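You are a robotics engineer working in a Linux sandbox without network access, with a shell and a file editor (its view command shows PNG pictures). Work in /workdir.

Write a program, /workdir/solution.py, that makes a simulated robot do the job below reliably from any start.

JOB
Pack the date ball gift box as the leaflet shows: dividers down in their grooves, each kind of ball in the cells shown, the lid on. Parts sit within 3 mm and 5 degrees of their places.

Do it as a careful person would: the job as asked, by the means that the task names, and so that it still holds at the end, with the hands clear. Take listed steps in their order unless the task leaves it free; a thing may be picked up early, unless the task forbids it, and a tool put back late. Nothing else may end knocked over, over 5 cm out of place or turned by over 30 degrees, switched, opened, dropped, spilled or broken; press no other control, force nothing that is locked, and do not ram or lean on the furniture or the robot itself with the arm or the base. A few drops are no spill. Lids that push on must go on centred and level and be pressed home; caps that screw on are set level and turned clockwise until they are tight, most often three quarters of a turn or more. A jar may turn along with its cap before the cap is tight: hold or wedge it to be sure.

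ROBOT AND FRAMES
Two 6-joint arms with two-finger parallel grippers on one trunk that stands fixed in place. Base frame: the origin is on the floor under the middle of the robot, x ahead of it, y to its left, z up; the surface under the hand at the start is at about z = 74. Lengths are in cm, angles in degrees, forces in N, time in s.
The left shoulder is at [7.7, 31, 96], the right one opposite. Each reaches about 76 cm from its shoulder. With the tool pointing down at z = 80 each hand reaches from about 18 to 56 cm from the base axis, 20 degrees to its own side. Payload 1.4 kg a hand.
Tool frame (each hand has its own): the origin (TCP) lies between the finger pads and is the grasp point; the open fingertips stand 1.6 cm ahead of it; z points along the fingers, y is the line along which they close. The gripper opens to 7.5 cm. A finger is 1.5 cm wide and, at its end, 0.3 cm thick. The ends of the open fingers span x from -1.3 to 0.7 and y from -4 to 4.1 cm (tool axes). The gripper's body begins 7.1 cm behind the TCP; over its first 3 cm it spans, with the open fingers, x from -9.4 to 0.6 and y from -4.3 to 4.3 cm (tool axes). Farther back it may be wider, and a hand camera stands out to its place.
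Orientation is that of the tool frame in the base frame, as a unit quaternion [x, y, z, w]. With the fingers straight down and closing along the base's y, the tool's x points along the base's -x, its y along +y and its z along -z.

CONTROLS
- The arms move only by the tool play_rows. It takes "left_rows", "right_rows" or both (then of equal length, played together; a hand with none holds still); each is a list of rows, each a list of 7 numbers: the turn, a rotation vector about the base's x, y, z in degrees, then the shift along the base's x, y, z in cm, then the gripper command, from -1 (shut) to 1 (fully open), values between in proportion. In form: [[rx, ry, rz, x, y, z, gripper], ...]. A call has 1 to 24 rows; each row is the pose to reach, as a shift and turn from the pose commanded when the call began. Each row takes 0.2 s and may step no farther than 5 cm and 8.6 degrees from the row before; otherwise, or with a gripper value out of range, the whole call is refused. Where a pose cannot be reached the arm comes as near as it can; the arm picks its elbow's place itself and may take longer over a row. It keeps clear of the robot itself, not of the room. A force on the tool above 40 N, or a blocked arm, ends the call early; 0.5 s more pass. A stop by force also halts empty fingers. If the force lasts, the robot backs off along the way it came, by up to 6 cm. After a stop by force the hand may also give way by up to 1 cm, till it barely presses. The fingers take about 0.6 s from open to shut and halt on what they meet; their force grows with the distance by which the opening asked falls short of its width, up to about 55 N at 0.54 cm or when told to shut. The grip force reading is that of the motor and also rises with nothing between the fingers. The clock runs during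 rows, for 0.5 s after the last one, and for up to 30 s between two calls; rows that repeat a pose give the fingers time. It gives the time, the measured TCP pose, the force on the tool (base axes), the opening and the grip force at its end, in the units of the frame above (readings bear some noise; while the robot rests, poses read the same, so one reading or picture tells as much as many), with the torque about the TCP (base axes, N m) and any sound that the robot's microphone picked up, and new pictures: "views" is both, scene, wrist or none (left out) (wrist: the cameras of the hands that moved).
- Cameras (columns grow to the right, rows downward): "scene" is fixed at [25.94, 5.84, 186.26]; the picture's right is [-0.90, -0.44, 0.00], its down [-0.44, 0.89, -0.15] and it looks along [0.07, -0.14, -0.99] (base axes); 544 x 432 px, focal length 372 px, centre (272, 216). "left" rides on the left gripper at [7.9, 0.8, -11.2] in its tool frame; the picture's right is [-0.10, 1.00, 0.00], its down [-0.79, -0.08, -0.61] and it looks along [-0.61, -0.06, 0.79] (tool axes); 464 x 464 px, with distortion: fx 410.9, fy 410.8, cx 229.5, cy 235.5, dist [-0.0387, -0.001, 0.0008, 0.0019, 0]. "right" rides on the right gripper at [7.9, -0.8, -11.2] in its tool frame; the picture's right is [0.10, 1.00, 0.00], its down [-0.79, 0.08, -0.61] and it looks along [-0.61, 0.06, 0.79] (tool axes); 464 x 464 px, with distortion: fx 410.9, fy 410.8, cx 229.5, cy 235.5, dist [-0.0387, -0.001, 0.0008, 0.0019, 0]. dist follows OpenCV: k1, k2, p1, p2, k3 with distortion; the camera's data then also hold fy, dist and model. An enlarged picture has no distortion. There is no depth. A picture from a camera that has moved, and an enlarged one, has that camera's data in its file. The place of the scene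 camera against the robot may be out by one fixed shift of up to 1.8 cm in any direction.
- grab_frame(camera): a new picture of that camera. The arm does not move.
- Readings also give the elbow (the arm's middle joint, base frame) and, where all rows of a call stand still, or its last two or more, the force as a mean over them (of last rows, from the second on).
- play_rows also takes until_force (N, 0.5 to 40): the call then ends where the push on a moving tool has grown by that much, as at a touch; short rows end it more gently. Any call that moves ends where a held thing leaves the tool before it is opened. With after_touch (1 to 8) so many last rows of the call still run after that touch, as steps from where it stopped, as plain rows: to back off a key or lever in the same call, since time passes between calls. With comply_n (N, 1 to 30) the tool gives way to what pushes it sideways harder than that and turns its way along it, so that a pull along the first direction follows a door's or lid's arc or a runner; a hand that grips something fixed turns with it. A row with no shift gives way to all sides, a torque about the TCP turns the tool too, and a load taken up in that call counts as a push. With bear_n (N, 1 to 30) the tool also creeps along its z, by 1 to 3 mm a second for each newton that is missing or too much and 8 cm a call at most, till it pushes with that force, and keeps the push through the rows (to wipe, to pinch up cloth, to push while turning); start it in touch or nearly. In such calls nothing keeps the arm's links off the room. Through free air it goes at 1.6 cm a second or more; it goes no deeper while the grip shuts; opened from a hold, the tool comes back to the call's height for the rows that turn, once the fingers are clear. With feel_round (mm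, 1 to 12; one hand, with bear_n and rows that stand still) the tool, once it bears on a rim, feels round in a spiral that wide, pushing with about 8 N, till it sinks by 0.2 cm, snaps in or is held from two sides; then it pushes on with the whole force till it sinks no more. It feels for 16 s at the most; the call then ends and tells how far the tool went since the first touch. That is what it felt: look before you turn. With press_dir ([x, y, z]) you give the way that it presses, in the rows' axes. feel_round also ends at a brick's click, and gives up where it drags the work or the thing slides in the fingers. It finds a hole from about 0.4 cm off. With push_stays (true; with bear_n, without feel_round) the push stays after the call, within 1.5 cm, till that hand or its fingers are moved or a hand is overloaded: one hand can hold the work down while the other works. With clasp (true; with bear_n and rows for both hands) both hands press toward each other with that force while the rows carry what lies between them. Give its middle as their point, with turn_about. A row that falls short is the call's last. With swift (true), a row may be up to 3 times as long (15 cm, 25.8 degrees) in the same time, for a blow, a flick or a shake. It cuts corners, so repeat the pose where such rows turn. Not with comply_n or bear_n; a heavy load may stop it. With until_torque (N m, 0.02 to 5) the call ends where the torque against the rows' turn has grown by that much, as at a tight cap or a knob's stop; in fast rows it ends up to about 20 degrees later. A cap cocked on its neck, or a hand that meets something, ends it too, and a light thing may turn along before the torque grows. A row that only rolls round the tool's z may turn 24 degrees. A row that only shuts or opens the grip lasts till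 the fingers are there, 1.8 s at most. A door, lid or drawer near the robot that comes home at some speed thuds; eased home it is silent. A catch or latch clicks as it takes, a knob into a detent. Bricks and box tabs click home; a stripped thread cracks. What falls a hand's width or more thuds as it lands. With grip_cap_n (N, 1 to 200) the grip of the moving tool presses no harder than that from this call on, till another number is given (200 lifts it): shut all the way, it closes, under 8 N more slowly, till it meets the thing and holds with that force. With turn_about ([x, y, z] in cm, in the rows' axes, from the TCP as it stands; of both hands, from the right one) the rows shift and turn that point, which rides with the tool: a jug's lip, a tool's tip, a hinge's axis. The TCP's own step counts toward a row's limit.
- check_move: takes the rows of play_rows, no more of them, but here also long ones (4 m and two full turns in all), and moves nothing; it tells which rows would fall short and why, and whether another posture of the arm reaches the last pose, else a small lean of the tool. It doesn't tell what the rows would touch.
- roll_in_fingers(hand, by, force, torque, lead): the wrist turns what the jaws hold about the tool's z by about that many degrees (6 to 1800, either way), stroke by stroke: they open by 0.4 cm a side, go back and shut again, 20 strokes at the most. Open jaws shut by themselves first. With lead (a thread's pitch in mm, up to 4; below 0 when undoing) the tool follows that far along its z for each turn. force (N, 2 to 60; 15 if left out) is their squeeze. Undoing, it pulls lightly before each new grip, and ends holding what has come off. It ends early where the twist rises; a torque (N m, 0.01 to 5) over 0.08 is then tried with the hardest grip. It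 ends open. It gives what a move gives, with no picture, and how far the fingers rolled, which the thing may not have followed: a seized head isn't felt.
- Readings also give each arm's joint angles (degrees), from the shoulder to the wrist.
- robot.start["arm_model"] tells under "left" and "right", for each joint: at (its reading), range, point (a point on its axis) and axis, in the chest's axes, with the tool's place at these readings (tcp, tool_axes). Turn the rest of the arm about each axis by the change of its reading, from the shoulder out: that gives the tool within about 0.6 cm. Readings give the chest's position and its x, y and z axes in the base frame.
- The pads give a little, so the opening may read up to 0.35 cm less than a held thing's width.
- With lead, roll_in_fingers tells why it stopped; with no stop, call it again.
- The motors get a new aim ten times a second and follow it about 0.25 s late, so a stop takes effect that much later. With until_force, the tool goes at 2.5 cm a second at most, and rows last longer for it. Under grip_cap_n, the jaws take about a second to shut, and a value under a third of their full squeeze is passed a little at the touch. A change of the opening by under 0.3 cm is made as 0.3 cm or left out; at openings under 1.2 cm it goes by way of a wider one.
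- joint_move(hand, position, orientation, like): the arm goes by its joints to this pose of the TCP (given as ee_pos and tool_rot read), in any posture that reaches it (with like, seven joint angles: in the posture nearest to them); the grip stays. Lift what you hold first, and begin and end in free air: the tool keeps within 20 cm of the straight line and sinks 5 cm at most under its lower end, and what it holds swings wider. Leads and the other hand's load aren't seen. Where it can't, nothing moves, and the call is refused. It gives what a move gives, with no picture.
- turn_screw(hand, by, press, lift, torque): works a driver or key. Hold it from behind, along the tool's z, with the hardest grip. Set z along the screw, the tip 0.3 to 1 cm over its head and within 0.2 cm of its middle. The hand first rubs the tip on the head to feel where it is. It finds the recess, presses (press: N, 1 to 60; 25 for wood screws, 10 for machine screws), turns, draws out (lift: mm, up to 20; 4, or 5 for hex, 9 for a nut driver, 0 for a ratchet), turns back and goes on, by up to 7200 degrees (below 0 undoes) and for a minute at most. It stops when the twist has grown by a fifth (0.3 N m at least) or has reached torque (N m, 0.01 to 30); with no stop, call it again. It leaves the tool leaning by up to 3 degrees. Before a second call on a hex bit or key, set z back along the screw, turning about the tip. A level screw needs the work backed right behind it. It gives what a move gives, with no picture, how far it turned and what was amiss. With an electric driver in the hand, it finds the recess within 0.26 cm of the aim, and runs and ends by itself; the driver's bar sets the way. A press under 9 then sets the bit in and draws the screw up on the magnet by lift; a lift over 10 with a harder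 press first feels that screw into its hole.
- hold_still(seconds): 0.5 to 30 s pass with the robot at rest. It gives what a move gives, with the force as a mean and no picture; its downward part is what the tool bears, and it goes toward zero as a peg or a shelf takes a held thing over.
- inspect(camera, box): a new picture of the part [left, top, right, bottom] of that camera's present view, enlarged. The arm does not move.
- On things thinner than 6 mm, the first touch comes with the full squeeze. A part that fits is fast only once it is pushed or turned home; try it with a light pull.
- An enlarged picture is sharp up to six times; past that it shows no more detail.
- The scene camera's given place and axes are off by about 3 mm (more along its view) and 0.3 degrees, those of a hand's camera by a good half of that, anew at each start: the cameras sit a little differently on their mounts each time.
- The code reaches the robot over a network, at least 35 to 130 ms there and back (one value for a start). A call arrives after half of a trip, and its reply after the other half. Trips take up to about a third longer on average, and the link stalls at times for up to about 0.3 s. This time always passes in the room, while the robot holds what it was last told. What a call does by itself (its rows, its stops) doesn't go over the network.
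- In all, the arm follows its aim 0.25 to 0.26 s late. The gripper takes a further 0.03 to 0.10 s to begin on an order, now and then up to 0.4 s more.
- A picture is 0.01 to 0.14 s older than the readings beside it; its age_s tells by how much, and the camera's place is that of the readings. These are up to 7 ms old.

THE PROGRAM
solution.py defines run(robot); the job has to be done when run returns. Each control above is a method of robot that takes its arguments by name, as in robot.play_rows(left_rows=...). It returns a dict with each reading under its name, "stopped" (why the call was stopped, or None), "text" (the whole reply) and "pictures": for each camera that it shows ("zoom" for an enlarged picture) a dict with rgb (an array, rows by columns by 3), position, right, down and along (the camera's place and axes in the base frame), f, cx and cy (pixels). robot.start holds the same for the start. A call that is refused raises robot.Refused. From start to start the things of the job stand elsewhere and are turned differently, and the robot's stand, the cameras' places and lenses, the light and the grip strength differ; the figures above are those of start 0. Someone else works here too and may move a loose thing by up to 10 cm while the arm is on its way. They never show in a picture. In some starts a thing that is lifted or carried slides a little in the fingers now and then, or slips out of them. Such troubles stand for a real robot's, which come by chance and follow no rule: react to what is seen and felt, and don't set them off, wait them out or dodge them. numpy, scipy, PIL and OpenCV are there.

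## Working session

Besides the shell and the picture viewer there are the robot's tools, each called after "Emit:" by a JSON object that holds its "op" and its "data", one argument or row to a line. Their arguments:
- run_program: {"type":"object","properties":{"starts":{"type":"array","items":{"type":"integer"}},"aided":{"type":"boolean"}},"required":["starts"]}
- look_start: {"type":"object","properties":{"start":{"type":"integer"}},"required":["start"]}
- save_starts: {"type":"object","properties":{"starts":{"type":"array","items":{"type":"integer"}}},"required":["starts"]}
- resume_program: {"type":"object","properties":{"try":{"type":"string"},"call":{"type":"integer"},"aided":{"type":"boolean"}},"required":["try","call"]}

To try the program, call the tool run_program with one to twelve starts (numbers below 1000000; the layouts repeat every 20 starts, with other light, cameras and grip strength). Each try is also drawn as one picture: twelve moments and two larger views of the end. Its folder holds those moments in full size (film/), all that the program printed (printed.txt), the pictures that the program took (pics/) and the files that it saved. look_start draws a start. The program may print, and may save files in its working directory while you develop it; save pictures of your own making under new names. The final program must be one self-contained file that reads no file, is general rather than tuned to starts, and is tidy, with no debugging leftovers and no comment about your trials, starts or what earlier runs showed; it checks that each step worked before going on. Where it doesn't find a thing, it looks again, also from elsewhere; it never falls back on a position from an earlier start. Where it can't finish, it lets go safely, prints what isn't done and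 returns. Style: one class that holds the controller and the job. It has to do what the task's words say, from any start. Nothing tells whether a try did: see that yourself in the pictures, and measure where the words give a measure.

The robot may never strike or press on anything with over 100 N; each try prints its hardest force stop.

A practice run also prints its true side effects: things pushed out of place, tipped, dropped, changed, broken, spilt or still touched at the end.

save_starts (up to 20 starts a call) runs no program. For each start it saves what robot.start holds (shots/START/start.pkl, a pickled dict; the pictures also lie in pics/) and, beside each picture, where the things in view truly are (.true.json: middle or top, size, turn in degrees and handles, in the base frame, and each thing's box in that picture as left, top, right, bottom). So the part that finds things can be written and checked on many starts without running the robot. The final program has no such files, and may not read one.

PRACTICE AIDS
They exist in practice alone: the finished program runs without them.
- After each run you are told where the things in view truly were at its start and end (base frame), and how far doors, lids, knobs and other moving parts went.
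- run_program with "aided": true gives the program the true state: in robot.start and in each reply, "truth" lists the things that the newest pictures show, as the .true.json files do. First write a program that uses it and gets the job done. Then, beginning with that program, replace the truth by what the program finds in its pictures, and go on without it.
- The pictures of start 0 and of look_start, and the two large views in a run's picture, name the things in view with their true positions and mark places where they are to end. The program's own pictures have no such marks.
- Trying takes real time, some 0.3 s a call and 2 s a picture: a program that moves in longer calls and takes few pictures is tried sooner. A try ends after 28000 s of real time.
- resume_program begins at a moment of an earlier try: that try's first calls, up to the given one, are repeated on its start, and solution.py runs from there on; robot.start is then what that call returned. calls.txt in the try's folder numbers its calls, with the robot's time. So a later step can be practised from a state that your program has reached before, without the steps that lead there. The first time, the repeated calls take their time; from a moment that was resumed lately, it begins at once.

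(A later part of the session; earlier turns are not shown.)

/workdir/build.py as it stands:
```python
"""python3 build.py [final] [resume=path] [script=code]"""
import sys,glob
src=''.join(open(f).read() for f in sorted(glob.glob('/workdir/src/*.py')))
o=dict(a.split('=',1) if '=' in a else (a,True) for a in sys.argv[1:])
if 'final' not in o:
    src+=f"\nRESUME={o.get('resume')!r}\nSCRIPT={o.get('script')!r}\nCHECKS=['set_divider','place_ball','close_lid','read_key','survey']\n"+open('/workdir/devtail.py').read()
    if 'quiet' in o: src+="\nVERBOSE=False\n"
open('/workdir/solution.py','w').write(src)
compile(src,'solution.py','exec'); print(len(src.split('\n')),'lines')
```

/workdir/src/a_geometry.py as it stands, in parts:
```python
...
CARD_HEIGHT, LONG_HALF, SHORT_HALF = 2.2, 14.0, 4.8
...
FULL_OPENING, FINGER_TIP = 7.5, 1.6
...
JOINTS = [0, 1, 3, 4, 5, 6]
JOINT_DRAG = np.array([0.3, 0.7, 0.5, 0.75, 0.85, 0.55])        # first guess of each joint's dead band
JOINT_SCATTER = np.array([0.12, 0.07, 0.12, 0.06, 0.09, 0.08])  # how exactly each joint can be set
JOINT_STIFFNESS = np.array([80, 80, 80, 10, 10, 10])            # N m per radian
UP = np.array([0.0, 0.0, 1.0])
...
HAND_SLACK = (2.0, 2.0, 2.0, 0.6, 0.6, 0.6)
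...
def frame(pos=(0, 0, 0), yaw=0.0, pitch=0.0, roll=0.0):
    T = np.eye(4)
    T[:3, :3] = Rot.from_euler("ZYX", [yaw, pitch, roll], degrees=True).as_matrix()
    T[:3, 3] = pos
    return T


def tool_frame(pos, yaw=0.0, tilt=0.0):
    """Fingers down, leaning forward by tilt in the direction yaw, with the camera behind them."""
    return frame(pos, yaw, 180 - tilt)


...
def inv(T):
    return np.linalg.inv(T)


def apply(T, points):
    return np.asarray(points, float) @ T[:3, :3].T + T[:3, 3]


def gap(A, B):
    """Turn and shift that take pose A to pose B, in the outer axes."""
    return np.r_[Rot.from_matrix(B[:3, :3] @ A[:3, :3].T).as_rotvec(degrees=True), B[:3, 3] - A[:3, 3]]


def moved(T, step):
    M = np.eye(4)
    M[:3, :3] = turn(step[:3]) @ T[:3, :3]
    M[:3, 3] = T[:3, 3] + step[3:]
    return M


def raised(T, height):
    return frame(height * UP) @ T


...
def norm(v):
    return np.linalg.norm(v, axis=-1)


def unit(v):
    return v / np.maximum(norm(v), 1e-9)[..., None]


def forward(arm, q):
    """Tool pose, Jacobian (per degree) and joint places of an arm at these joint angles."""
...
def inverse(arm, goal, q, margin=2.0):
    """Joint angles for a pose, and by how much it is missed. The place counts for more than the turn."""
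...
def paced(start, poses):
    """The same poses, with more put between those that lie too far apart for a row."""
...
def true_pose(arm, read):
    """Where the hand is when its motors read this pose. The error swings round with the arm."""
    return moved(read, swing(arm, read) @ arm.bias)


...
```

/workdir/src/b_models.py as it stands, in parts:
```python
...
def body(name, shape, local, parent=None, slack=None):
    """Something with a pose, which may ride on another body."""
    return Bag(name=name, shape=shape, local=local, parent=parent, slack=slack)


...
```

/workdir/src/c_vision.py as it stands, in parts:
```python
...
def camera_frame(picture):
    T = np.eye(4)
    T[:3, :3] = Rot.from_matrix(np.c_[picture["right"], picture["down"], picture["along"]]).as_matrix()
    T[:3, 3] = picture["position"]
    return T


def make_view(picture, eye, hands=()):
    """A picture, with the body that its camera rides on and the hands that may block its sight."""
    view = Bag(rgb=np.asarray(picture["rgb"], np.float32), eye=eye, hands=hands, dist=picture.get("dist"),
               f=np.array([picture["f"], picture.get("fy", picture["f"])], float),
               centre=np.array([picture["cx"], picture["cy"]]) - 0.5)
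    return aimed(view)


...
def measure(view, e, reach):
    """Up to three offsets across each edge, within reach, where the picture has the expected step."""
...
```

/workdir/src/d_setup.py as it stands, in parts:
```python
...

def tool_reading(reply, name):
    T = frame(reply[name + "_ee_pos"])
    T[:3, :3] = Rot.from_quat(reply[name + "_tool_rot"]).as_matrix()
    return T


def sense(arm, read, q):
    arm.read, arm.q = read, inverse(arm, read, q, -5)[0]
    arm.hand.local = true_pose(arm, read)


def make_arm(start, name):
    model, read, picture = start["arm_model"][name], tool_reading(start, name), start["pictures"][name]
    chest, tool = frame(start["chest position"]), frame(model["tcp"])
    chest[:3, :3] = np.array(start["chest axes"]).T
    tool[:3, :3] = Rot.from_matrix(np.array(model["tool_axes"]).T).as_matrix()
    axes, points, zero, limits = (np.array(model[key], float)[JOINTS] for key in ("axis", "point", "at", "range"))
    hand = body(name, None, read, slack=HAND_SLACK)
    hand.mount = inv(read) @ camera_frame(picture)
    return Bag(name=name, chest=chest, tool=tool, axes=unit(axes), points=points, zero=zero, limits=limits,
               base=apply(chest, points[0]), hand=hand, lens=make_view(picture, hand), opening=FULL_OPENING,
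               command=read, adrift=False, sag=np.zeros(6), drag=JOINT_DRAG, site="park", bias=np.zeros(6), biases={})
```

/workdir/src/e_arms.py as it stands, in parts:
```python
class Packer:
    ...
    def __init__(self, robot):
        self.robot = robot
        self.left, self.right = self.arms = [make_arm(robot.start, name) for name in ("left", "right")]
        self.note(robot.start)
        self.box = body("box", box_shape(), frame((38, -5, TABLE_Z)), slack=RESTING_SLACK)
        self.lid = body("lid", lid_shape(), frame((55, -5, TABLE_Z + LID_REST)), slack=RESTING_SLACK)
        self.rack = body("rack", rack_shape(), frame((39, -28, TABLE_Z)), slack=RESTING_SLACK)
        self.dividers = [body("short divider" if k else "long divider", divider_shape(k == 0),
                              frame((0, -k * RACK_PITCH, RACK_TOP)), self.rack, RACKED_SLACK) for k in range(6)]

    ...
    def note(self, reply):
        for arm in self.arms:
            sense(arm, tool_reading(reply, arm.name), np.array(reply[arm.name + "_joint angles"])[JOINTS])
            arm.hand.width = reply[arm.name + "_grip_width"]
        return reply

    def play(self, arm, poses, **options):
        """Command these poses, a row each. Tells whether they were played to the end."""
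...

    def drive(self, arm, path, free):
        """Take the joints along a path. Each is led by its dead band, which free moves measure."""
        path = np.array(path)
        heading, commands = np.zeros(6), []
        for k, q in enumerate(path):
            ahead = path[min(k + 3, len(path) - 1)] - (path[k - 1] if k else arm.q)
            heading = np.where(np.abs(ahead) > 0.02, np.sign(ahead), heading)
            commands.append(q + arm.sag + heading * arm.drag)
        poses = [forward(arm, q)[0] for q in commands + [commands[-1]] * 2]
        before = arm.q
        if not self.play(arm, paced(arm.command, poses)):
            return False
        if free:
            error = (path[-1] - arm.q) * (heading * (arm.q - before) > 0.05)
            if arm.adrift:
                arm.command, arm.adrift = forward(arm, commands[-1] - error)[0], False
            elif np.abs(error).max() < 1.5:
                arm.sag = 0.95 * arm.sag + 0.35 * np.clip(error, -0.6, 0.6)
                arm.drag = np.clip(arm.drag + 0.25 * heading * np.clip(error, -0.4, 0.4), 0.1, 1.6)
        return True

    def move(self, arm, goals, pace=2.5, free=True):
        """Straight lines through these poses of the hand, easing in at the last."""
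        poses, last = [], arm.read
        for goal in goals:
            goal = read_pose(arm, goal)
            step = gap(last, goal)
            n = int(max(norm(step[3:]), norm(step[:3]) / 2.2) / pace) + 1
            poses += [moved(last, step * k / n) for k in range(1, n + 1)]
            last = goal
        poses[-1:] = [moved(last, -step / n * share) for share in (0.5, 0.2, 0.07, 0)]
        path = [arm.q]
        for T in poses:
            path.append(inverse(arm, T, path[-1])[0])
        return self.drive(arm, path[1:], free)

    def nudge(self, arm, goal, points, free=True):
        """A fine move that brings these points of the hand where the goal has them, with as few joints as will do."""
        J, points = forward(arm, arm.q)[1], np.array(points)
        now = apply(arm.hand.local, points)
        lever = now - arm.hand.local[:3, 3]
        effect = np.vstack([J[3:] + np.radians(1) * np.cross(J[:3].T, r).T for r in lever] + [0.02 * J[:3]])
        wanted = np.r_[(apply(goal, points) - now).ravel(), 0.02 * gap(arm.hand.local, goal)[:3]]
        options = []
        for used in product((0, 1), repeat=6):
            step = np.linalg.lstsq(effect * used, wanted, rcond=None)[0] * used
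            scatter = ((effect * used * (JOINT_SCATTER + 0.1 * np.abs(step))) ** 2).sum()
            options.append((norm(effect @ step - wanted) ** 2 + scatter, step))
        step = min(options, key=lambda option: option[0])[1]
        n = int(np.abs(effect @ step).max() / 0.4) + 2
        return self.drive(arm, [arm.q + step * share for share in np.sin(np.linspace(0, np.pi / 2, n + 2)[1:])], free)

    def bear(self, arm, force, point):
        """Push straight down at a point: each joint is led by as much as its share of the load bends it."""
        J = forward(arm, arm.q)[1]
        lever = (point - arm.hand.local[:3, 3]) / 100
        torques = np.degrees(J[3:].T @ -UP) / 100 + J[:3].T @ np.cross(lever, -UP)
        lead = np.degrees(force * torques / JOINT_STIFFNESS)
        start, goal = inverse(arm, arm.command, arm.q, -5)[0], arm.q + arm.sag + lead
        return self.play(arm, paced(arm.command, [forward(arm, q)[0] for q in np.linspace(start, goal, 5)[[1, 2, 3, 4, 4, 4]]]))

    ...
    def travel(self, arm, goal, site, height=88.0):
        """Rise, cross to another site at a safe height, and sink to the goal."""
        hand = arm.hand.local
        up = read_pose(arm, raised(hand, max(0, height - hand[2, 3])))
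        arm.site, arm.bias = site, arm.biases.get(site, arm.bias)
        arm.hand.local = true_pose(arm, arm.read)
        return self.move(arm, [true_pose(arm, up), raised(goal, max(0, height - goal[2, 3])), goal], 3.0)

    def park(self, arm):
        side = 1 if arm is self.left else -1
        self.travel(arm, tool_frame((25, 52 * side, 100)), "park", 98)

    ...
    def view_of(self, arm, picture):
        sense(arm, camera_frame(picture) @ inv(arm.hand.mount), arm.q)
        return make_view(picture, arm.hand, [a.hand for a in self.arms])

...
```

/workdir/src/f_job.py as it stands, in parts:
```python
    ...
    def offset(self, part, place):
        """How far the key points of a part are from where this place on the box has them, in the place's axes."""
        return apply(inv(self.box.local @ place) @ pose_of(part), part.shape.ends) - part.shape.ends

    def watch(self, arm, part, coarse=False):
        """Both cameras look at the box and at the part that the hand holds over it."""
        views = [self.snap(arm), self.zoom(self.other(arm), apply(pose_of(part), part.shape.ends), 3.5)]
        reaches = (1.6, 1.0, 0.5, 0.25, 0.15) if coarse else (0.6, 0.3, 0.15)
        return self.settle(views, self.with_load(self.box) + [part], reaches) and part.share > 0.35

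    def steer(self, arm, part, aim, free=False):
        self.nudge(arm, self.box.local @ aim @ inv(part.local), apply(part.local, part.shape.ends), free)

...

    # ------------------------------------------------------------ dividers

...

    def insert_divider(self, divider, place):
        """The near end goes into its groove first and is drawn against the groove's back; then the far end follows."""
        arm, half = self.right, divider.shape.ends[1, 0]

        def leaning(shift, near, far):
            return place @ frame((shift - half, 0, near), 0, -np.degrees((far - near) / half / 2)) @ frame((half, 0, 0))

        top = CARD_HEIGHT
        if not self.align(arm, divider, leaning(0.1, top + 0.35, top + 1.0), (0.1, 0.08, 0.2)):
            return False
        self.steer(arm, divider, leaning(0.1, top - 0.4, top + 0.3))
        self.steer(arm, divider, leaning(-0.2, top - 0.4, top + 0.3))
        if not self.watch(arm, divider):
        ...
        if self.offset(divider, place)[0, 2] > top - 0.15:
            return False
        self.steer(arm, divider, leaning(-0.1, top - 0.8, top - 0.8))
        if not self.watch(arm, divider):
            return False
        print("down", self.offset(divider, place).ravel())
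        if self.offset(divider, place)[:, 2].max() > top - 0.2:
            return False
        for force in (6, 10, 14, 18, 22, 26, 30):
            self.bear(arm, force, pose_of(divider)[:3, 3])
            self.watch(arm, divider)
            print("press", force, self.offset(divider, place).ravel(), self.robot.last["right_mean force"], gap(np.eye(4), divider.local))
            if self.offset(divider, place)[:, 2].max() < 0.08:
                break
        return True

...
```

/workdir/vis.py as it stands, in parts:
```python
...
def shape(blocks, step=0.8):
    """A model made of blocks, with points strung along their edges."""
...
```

```bash
cd /workdir && cat > exp1.py <<'E'
arm=P.right; rng=np.random.default_rng(1)
P.park(P.left)
P.travel(arm,tool_frame((38,-8,86),0,5),'x')
q0=arm.q.copy(); d=JOINT_DRAG
def pat(name,t):
    if name=='lin': return [t-2.2*d]*3+[t+d*x for x in np.linspace(-2.2,1,9)[1:]]+[t+d]*2
    if name=='ease': return [t-2.2*d]*3+[t+d*(1-3.2*x**2) for x in np.linspace(1,0,13)[1:]]+[t+d]*2
    if name=='fast': return [t-2.2*d]*3+[t,t+d]+[t+d]*3
    if name=='linrel': return pat('lin',t)+[t]*2
    if name=='deg4': return [t+d*a*s for a,s in zip(np.linspace(2.4,0.8,20),[1,1,-1,-1]*5)]+[t]*2
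    if name=='deg2': return [t+d*a*s for a,s in zip(np.linspace(3.5,0.8,20),[1,-1]*10)]+[t]*2
    if name=='deg6': return [t+d*a*s for a,s in zip(np.linspace(2.0,0.8,23),[1,1,1,-1,-1,-1]*5)]+[t]
for name in ['lin','ease','fast','linrel','deg4','deg2','deg6']:
    E=[];X=[]
    for k in range(10):
        t=q0+rng.uniform(-.3,.3,6)
        P.play(arm,paced(arm.command,[forward(arm,q)[0] for q in pat(name,t)]))
        E.append(np.array(P.robot.last['right_joint angles'])[JOINTS]-t); X.append((arm.read-forward(arm,t)[0])[:3,3])
    print(name,'mean',np.mean(E,0),'sd',np.std(E,0),'xyz mean',np.mean(X,0),'sd',np.round(np.std(X,0)*10,2),'mm')
E
python3 build.py script="exec(open('/workdir/exp1.py').read(),{**globals(),'P':P})"
```

```text
995 lines
```

Emit:
{"op": "run_program", "data": {
  "starts": [2,5],
  "aided": true
}}

```text
start 2: the program ran to its end; ended at 323 s after 82 calls; force stops 0; side effects: none; picture: runs/013_start2/film.png
truly, at the start (base frame, cm): wooden gift box middle [38.0, 0.7, 75.5], turned -94.0 degrees; long divider middle [43.4, -20.3, 76.3], turned -5.0 degrees; short divider middle [43.2, -23.4, 76.3], turned -5.0 degrees; short divider middle [42.9, -26.4, 76.3], turned -5.0 degrees; short divider middle [42.6, -29.5, 76.3], turned -5.0 degrees; short divider middle [42.4, -32.6, 76.3], turned -5.0 degrees; short divider middle [42.1, -35.7, 76.3], turned -5.0 degrees; coconut ball middle [50.5, 31.6, 76.0], turned 30.0 degrees; plain date ball middle [44.1, 44.8, 75.6], turned -95.0 degrees; sesame ball middle [35.6, 44.9, 75.6], turned 163.0 degrees; pistachio ball middle [36.9, 38.8, 76.0], turned -106.0 degrees; coconut ball middle [48.4, 37.2, 76.0], turned 90.0 degrees; plain date ball middle [28.7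, 38.2, 76.0], turned 142.0 degrees; sesame ball middle [30.6, 30.4, 76.0], turned 110.0 degrees; pistachio ball middle [37.3, 30.7, 76.0], turned -67.0 degrees; coconut ball middle [43.3, 24.4, 76.0], turned -8.0 degrees
truly, at the end (base frame, cm): wooden gift box middle [38.0, 0.7, 75.5], turned -94.0 degrees; long divider middle [43.4, -20.3, 76.3], turned -5.0 degrees; short divider middle [42.6, -29.5, 76.3], turned -5.0 degrees; short divider middle [42.4, -32.6, 76.3], turned -5.0 degrees; short divider middle [42.1, -35.7, 76.3], turned -5.0 degrees; coconut ball middle [50.5, 31.6, 76.0], turned 30.0 degrees; plain date ball middle [44.1, 44.8, 75.6], turned -95.0 degrees; sesame ball middle [35.6, 44.9, 75.6], turned 163.0 degrees; pistachio ball middle [36.9, 38.8, 76.0], turned -106.0 degrees; coconut ball middle [48.4, 37.2, 76.0], turned 90.0 degrees; plain date ball middle [28.7, 38.2, 76.0], turned 142.0 degrees; sesame ball middle [30.6, 30.4, 76.0], turned 110.0 degrees; pistachio ball middle [37.3, 30.7, 76.0], turned -67.0 degrees; coconut ball middle [43.3, 24.4, 76.0], turned -8.0 degrees; plain date ball middle [52.2, 24.9, 76.0], turned 170.0 degrees; sesame ball middle [30.6, 24.3, 76.0], turned 91.0 degrees
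cpu 1 calls 82

start 5: the program ran to its end; ended at 328 s after 82 calls; force stops 0; side effects: none; picture: runs/013_start5/film.png
truly, at the start (base frame, cm): wooden gift box middle [39.7, -4.9, 75.5], turned -90.0 degrees; long divider middle [42.1, -26.6, 76.3], turned -5.0 degrees; short divider middle [41.9, -29.7, 76.3], turned -5.0 degrees; short divider middle [41.6, -32.8, 76.3], turned -5.0 degrees; short divider middle [41.4, -35.9, 76.3], turned -5.0 degrees; short divider middle [41.1, -39.0, 76.3], turned -5.0 degrees; short divider middle [40.9, -42.0, 76.3], turned -5.0 degrees; coconut ball middle [41.7, 30.0, 76.0], turned 62.0 degrees; plain date ball middle [48.6, 31.7, 76.0], turned 48.0 degrees; sesame ball middle [34.2, 31.0, 76.0], turned 29.0 degrees; pistachio ball middle [52.1, 39.0, 75.6], turned 62.0 degrees; coconut ball middle [42.1, 38.1, 75.6], turned 83.0 degrees; plain date ball middle [48.9, 25.2, 76.0], turned 87.0 degrees; sesame ball middle [30.6, 25.4, 76.0], turned 110.0 degrees; pistachio ball middle [33.1, 39.1, 75.6], turned 152.0 degrees; coconut ball middle [43.3, 23.4, 76.0], turned 150.0 degrees
truly, at the end (base frame, cm): wooden gift box middle [39.7, -4.9, 75.5], turned -90.0 degrees; long divider middle [42.1, -26.6, 76.3], turned -5.0 degrees; short divider middle [41.9, -29.7, 76.3], turned -5.0 degrees; short divider middle [41.6, -32.8, 76.3], turned -5.0 degrees; short divider middle [41.4, -35.9, 76.3], turned -5.0 degrees; short divider middle [41.1, -39.0, 76.3], turned -5.0 degrees; short divider middle [40.9, -42.0, 76.3], turned -5.0 degrees; coconut ball middle [41.7, 30.0, 76.0], turned 62.0 degrees; plain date ball middle [48.6, 31.7, 76.0], turned 48.0 degrees; sesame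 ball middle [34.2, 31.0, 76.0], turned 29.0 degrees; pistachio ball middle [52.1, 39.0, 75.6], turned 62.0 degrees; coconut ball middle [42.1, 38.1, 75.6], turned 83.0 degrees; plain date ball middle [48.9, 25.2, 76.0], turned 87.0 degrees; sesame ball middle [30.6, 25.4, 76.0], turned 110.0 degrees; pistachio ball middle [33.1, 39.1, 75.6], turned 152.0 degrees; coconut ball middle [43.3, 23.4, 76.0], turned 150.0 degrees
cpu 1 calls 82
```

```bash
cd /workdir && grep -h mean runs/013_*/dev.txt
```

```text
lin mean [ 0.1  -0.09  0.32  0.22  0.23  0.12] sd [0.07 0.06 0.15 0.13 0.12 0.11] xyz mean [-0.23 -0.15 -0.09] sd [0.88 0.63 0.76] mm
ease mean [ 0.12 -0.14  0.42  0.24  0.27  0.19] sd [0.07 0.05 0.11 0.13 0.15 0.11] xyz mean [-0.26 -0.16 -0.09] sd [0.51 0.47 0.32] mm
fast mean [ 0.13 -0.22  0.31  0.04  0.37  0.12] sd [0.12 0.2  0.18 0.25 0.13 0.16] xyz mean [-0.11 -0.09  0.01] sd [0.75 0.45 0.88] mm
linrel mean [-0.02 -0.14  0.3   0.11  0.09  0.08] sd [0.07 0.14 0.1  0.15 0.12 0.09] xyz mean [-0.16 -0.14 -0.04] sd [0.73 0.76 1.01] mm
deg4 mean [ 0.01  0.06  0.23 -0.32 -0.17 -0.17] sd [0.04 0.1  0.14 0.11 0.1  0.07] xyz mean [-0.03  0.02 -0.15] sd [0.74 0.51 0.74] mm
deg2 mean [-0.05  0.1   0.35 -0.18 -0.01 -0.08] sd [0.05 0.06 0.09 0.15 0.09 0.09] xyz mean [-0.09 -0.11 -0.21] sd [0.54 0.62 0.47] mm
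deg6 mean [ 0.01  0.09  0.32 -0.2  -0.16 -0.21] sd [0.05 0.07 0.09 0.12 0.11 0.08] xyz mean [-0.12 -0.03 -0.19] sd [0.41 0.56 0.4 ] mm
lin mean [ 0.11 -0.02  0.16  0.25  0.22  0.12] sd [0.11 0.15 0.33 0.31 0.17 0.12] xyz mean [-0.16 -0.1  -0.07] sd [1.01 0.72 0.93] mm
ease mean [ 0.06 -0.06  0.32  0.22  0.22  0.23] sd [0.07 0.13 0.14 0.17 0.12 0.11] xyz mean [-0.22 -0.16 -0.12] sd [0.66 0.59 0.76] mm
fast mean [ 0.1  -0.07  0.1   0.14  0.36  0.24] sd [0.15 0.25 0.3  0.22 0.05 0.17] xyz mean [-0.06 -0.08 -0.02] sd [0.89 1.08 1.3 ] mm
linrel mean [-0.04 -0.14  0.17  0.17  0.05  0.1 ] sd [0.1  0.16 0.16 0.18 0.13 0.1 ] xyz mean [-0.1  -0.12  0.01] sd [0.81 0.71 0.58] mm
deg4 mean [ 0.01 -0.01  0.18  0.01 -0.11  0.01] sd [0.09 0.14 0.3  0.29 0.12 0.14] xyz mean [-0.11 -0.04 -0.09] sd [1.37 1.   1.17] mm
deg2 mean [ 0.05  0.05  0.15 -0.   -0.02 -0.03] sd [0.09 0.19 0.49 0.29 0.1  0.17] xyz mean [-0.09 -0.03 -0.11] sd [1.48 0.9  1.35] mm
deg6 mean [ 0.01 -0.01  0.18  0.04 -0.13 -0.16] sd [0.1  0.12 0.26 0.22 0.14 0.14] xyz mean [-0.1  -0.05 -0.08] sd [0.59 0.92 0.97] mm
```

```bash
cd /workdir && python3 - <<'E'
p='/workdir/src/a_geometry.py'; s=open(p).read()
old=s[s.index('JOINT_DRAG ='):s.index('JOINT_STIFFNESS')]
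s=s.replace(old,'''SHOULDER = 1                                     # the joint that raises and lowers the hand most exactly
JOINT_DRAG = np.array([0.22, 0.8, 0.48, 0.5, 0.55, 0.36])       # first guess of each joint's dead band
JOINT_SCATTER = np.array([0.07, 0.06, 0.13, 0.15, 0.13, 0.11])  # how exactly each joint can be set
JOINT_RUN_UP = np.array([0.3, 0.3, 0.4, 0.7, 0.6, 0.5])         # the shortest move that ends so exactly
''')
open(p,'w').write(s)

p='/workdir/src/d_setup.py'; s=open(p).read()
old=s[s.index('def tool_reading'):s.index('def make_arm')]
s=s.replace(old,'''def sense(arm, reply):
    """Take in an arm's readings. The place of the tool is given more finely than the joint angles."""
    q = np.array(reply[arm.name + "_joint angles"])[JOINTS]
    T, J, _ = forward(arm, q)
    arm.q = q + np.linalg.pinv(J[3:]) @ (reply[arm.name + "_ee_pos"] - T[:3, 3])
    arm.read = forward(arm, arm.q)[0]
    arm.hand.local, arm.hand.width = true_pose(arm, arm.read), reply[arm.name + "_grip_width"]


''')
old=s[s.index('def make_arm'):]
s=s.replace(old,'''def make_arm(start, name):
    model, picture = start["arm_model"][name], start["pictures"][name]
    chest, tool = frame(start["chest position"]), frame(model["tcp"])
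    chest[:3, :3] = np.array(start["chest axes"]).T
    tool[:3, :3] = Rot.from_matrix(np.array(model["tool_axes"]).T).as_matrix()
    axes, points, zero, limits = (np.array(model[key], float)[JOINTS] for key in ("axis", "point", "at", "range"))
    arm = Bag(name=name, chest=chest, tool=tool, axes=unit(axes), points=points, zero=zero, limits=limits,
              base=apply(chest, points[0]), hand=body(name, None, None, slack=HAND_SLACK), opening=FULL_OPENING,
              adrift=False, sag=np.zeros(6), drag=JOINT_DRAG, site="park", bias=np.zeros(6), biases={})
    sense(arm, start)
    arm.hand.mount = inv(arm.read) @ camera_frame(picture)
    arm.command, arm.lens = arm.read, make_view(picture, arm.hand)
    return arm

''')
open(p,'w').write(s)

p='/workdir/src/e_arms.py'; s=open(p).read()
s=s.replace('''            sense(arm, tool_reading(reply, arm.name), np.array(reply[arm.name + "_joint angles"])[JOINTS])
            arm.hand.width = reply[arm.name + "_grip_width"]
''','''            sense(arm, reply)
''')
s=s.replace("        self.note(robot.start)\n","")
s=s.replace('''        sense(arm, camera_frame(picture) @ inv(arm.hand.mount), arm.q)
''','''        arm.read = camera_frame(picture) @ inv(arm.hand.mount)
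        arm.q, arm.hand.local = inverse(arm, arm.read, arm.q, -5)[0], true_pose(arm, arm.read)
''')
old=s[s.index('    def drive('):s.index('    def move(')]
s=s.replace(old,'''    def drive(self, arm, path, free):
        """Take the joints along a path. Each is led by its dead band, which free moves measure."""
        heading, commands = np.zeros(6), []
        for last, q in zip([arm.q, *path], path):
            heading = np.where(np.abs(q - last) > 0.015, np.sign(q - last), heading)
            commands.append(q + arm.sag + heading * arm.drag)
        poses = [forward(arm, q)[0] for q in commands + [commands[-1]] * 2]
        if not self.play(arm, paced(arm.command, poses)):
            return False
        error = path[-1] - arm.q
        if free and arm.adrift:
            arm.command, arm.adrift = forward(arm, commands[-1] - error)[0], False
        elif free and np.abs(error).max() < 1.5:
            arm.sag = 0.97 * arm.sag + 0.3 * np.clip(error, -0.6, 0.6)
            arm.drag = np.clip(arm.drag + 0.2 * heading * np.clip(error, -0.4, 0.4), 0.1, 1.6)
        return True

''')
old=s[s.index('    def nudge('):s.index('    def bear(')]
s=s.replace(old,'''    def shift_joints(self, arm, step, free=True):
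        """A small move of some joints. Those that have too short a way take a run-up."""
        heading = np.sign(step)
        heading[SHOULDER] = abs(heading[SHOULDER])
        run = heading * np.maximum(heading * step, JOINT_RUN_UP)
        path = [step - run] * 3 * bool(np.abs(step - run).max() > 0.01)
        path += [step - run * share ** 2 for share in np.linspace(1, 0, 9)[1:]]
        return self.drive(arm, arm.q + np.array(path), free)

    def nudge(self, arm, goal, points, free=True):
        """A fine move that brings these points of the hand where the goal has them, with as few joints as will do."""
        J, now = forward(arm, arm.q)[1], apply(arm.hand.local, points)
        effect = np.vstack([J[3:] + np.radians(1) * np.cross(J[:3].T, r).T for r in now - arm.hand.local[:3, 3]])
        weight = np.r_[np.tile([1, 1, 0.5], len(now)), [0.03] * 3]
        effect = np.vstack([effect, J[:3]]) * weight[:, None]
        wanted = np.r_[(apply(goal, points) - now).ravel(), gap(arm.hand.local, goal)[:3]] * weight
        options = []
        for used in product((0, 1), repeat=6):
            step = np.linalg.lstsq(effect * used, wanted, rcond=None)[0] * used
            scatter = ((effect * used * (JOINT_SCATTER + 0.04 * np.abs(step))) ** 2).sum()
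            options.append((norm(effect @ step - wanted) ** 2 + 0.7 * scatter, step))
        return self.shift_joints(arm, min(options[1:], key=lambda option: option[0])[1], free)

''')
open(p,'w').write(s)

p='/workdir/src/f_job.py'; s=open(p).read()
old=s[s.index('    def steer('):s.index('    # ------------------------------------------------------------ dividers')]
s=s.replace(old,'''    def landing(self, arm, part, entry):
        """The shoulder turn that lowers a held part to the height of entry, and its offsets from entry there."""
        before = self.offset(part, entry)
        hand = arm.hand.local
        arm.hand.local = moved(hand, forward(arm, arm.q)[1][:, SHOULDER])
        rate = self.offset(part, entry) - before
        arm.hand.local = hand
        angle = -before[:, 2].mean() / rate[:, 2].mean()
        return angle, before + angle * rate

    def enter(self, arm, part, entry, tolerance, depth):
        """Line a part up just over its entry and lower it by the shoulder alone, till all its ends are in."""
        shoulder, points = np.eye(6)[SHOULDER], apply(part.local, part.shape.ends)
        for _ in range(8):
            for patience in range(8):
                angle, error = self.landing(arm, part, entry)
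                print("align", round(angle, 2), error.ravel())
                if 0.15 < angle < 1.1 and (np.abs(error) < np.array(tolerance) * (1 + 0.12 * patience)).all():
                    break
                J = forward(arm, arm.q)[1]
                self.nudge(arm, moved(self.box.local @ entry @ inv(part.local), J[:, SHOULDER] * 0.45 / J[5, SHOULDER]), points)
                if not self.watch(arm, part):
                    return False
            per_cm = -1 / forward(arm, arm.q)[1][5, SHOULDER]
            self.shift_joints(arm, shoulder * (self.landing(arm, part, entry)[0] + depth * per_cm), False)
            if not self.watch(arm, part):
                return False
            print("landed", self.offset(part, entry).ravel())
            if self.offset(part, entry)[:, 2].max() < -0.12:
                return True
            self.shift_joints(arm, -shoulder * 0.5 * per_cm, False)
            if not self.watch(arm, part):
                return False
        return False

''')
old=s[s.index('    def insert_divider'):s.index('        for force in (6')]
s=s.replace(old,'''    def insert_divider(self, divider, place):
        arm = self.right
        if not self.enter(arm, divider, raised(place, CARD_HEIGHT - 0.05), (0.05, 0.08, 0.15), 0.45):
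            return False
''')
open(p,'w').write(s)
E
python3 build.py
```

```text
1002 lines
```

Emit:
{"op": "run_program", "data": {
  "starts": [2],
  "aided": true
}}

```text
start 2: the program ran to its end; ended at 159 s after 133 calls; force stops 0; side effects: none; picture: runs/014_start2/film.png
truly, at the start (base frame, cm): wooden gift box middle [38.0, 0.7, 75.5], turned -94.0 degrees; long divider middle [43.4, -20.3, 76.3], turned -5.0 degrees; short divider middle [43.2, -23.4, 76.3], turned -5.0 degrees; short divider middle [42.9, -26.4, 76.3], turned -5.0 degrees; short divider middle [42.6, -29.5, 76.3], turned -5.0 degrees; short divider middle [42.4, -32.6, 76.3], turned -5.0 degrees; short divider middle [42.1, -35.7, 76.3], turned -5.0 degrees; coconut ball middle [50.5, 31.6, 76.0], turned 30.0 degrees; plain date ball middle [44.1, 44.8, 75.6], turned -95.0 degrees; sesame ball middle [35.6, 44.9, 75.6], turned 163.0 degrees; pistachio ball middle [36.9, 38.8, 76.0], turned -106.0 degrees; coconut ball middle [48.4, 37.2, 76.0], turned 90.0 degrees; plain date ball middle [28.7, 38.2, 76.0], turned 142.0 degrees; sesame ball middle [30.6, 30.4, 76.0], turned 110.0 degrees; pistachio ball middle [37.3, 30.7, 76.0], turned -67.0 degrees; coconut ball middle [43.3, 24.4, 76.0], turned -8.0 degrees
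truly, at the end (base frame, cm): wooden gift box middle [37.4, -0.1, 75.5], turned -94.0 degrees; long divider middle [37.4, -0.2, 75.9], turned 86.0 degrees; short divider middle [36.7, -9.4, 75.9], turned -4.0 degrees; short divider middle [37.0, -4.8, 75.9], turned -4.0 degrees; short divider middle [42.6, -29.6, 76.3], turned -5.0 degrees; short divider middle [42.4, -32.6, 76.3], turned -5.0 degrees; short divider middle [42.1, -35.7, 76.3], turned -5.0 degrees; plain date ball middle [28.7, 38.2, 76.0], turned 142.0 degrees; sesame ball middle [30.6, 30.4, 76.0], turned 110.0 degrees; pistachio ball middle [37.3, 30.7, 76.0], turned -67.0 degrees; plain date ball middle [52.2, 24.9, 76.0], turned 170.0 degrees; sesame ball middle [30.6, 24.3, 76.0], turned 91.0 degrees; window lid middle [54.9, 1.8, 78.1], turned -95.0 degrees; lid board middle [54.9, 1.8, 74.5], turned -95.0 degrees; divider rest middle [42.8, -28.1, 74.9], turned -95.0 degrees; steel tray middle [40.0, 30.5, 74.6], turned -90.0 degrees
cpu 9 calls 133
```

```bash
cd /workdir; grep -v '^  [lr] \|^ fit' runs/014_start2/dev.txt | cut -c1-150 | head -90
```

```text
== checkpoint 6
== set_divider 0
align 3.63 [-0.14  0.44  0.55 -0.14  0.63 -0.55]
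align 1.01 [ 0.23 -0.06 -0.1   0.23  0.02  0.1 ]
align 0.63 [-0.02  0.03  0.04 -0.02  0.03 -0.04]
landed [-0.06  0.03 -0.19 -0.06  0.02 -0.4 ]
press 6 [-0.07  0.04  1.28 -0.07 -0.02  0.99] [-0.71, -0.25, 1.45] [  0.03 179.12   1.26  -2.5    0.1    2.6 ]
press 10 [-0.08  0.04  0.28 -0.08 -0.03 -0.04] [-1.52, -1.62, 4.47] [ -0.03 179.03   1.28  -2.5    0.1    2.61]
press 14 [-0.07  0.04  0.02 -0.07 -0.02 -0.02] [1.91, 1.95, 12.9] [  0.05 178.5    1.37  -2.52   0.1    2.59]
left at [-0.06  0.02 -0.04 -0.06 -0.01  0.  ]
== checkpoint 43
== set_divider 1
align 4.13 [-1.48 -1.1   0.26 -1.48 -1.09 -0.26]
align 0.82 [-0.21 -0.1   0.01 -0.21 -0.06 -0.01]
align 0.81 [-0.08 -0.01 -0.02 -0.08  0.01  0.02]
align 0.8 [-0.02 -0.01 -0.03 -0.02 -0.07  0.03]
landed [-0.09  0.01 -0.34 -0.09 -0.   -0.33]
press 6 [-0.09 -0.01  1.32 -0.09  0.    1.35] [0.36, 0.46, 1.74] [  1.   178.82   1.19  -2.45   0.15   2.55]
press 10 [-0.08 -0.09  0.22 -0.08  0.01  0.24] [0.43, 0.23, 2.41] [  1.08 178.72   1.23  -2.47   0.15   2.55]
press 14 [-0.11 -0.09 -0.01 -0.11  0.02  0.08] [1.03, 0.67, 12.35] [  1.22 178.37   1.24  -2.45   0.15   2.54]
press 18 [-0.11 -0.1  -0.01 -0.11  0.03  0.09] [-0.18, -0.45, 17.02] [  1.31 178.33   1.26  -2.44   0.16   2.54]
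press 22 [-0.1  -0.1  -0.01 -0.11  0.04  0.1 ] [0.05, 0.16, 20.72] [  1.44 178.27   1.27  -2.45   0.16   2.53]
press 26 [-0.1  -0.1  -0.01 -0.1   0.05  0.11] [0.39, 0.55, 24.48] [  1.46 178.24   1.27  -2.45   0.17   2.52]
press 30 [-0.19 -0.1  -0.01 -0.19  0.04  0.1 ] [-0.66, 0.1, 28.07] [  1.45 178.23   1.3   -2.37   0.16   2.53]
left at [-0.12 -0.08  0.   -0.12 -0.07  0.02]
== checkpoint 94
== set_divider 2
align 3.77 [-1.02 -0.82  0.2  -1.02 -0.81 -0.2 ]
align 0.72 [-0.1  -0.09  0.02 -0.1  -0.09 -0.02]
align 0.7 [ 0.1   0.09 -0.01  0.1   0.08  0.01]
align 0.73 [-0.02 -0.    0.   -0.02  0.01 -0.  ]
landed [-0.08 -0.07 -0.17 -0.08 -0.03 -0.2 ]
press 6 [-0.09 -0.06  1.54 -0.09 -0.    1.52] [1.07, 0.87, 1.73] [  0.75 178.72   0.92  -2.48   0.15   2.51]
press 10 [-0.07 -0.08  0.11 -0.07 -0.03  0.05] [0.17, 0.66, 2.46] [  0.71 178.71   0.94  -2.51   0.14   2.52]
press 14 [-0.1  -0.08  0.   -0.1  -0.    0.07] [0.64, 1.13, 12.13] [  0.88 178.19   0.96  -2.48   0.14   2.51]
left at [-0.13 -0.11 -0.01 -0.13 -0.1   0.  ]
```

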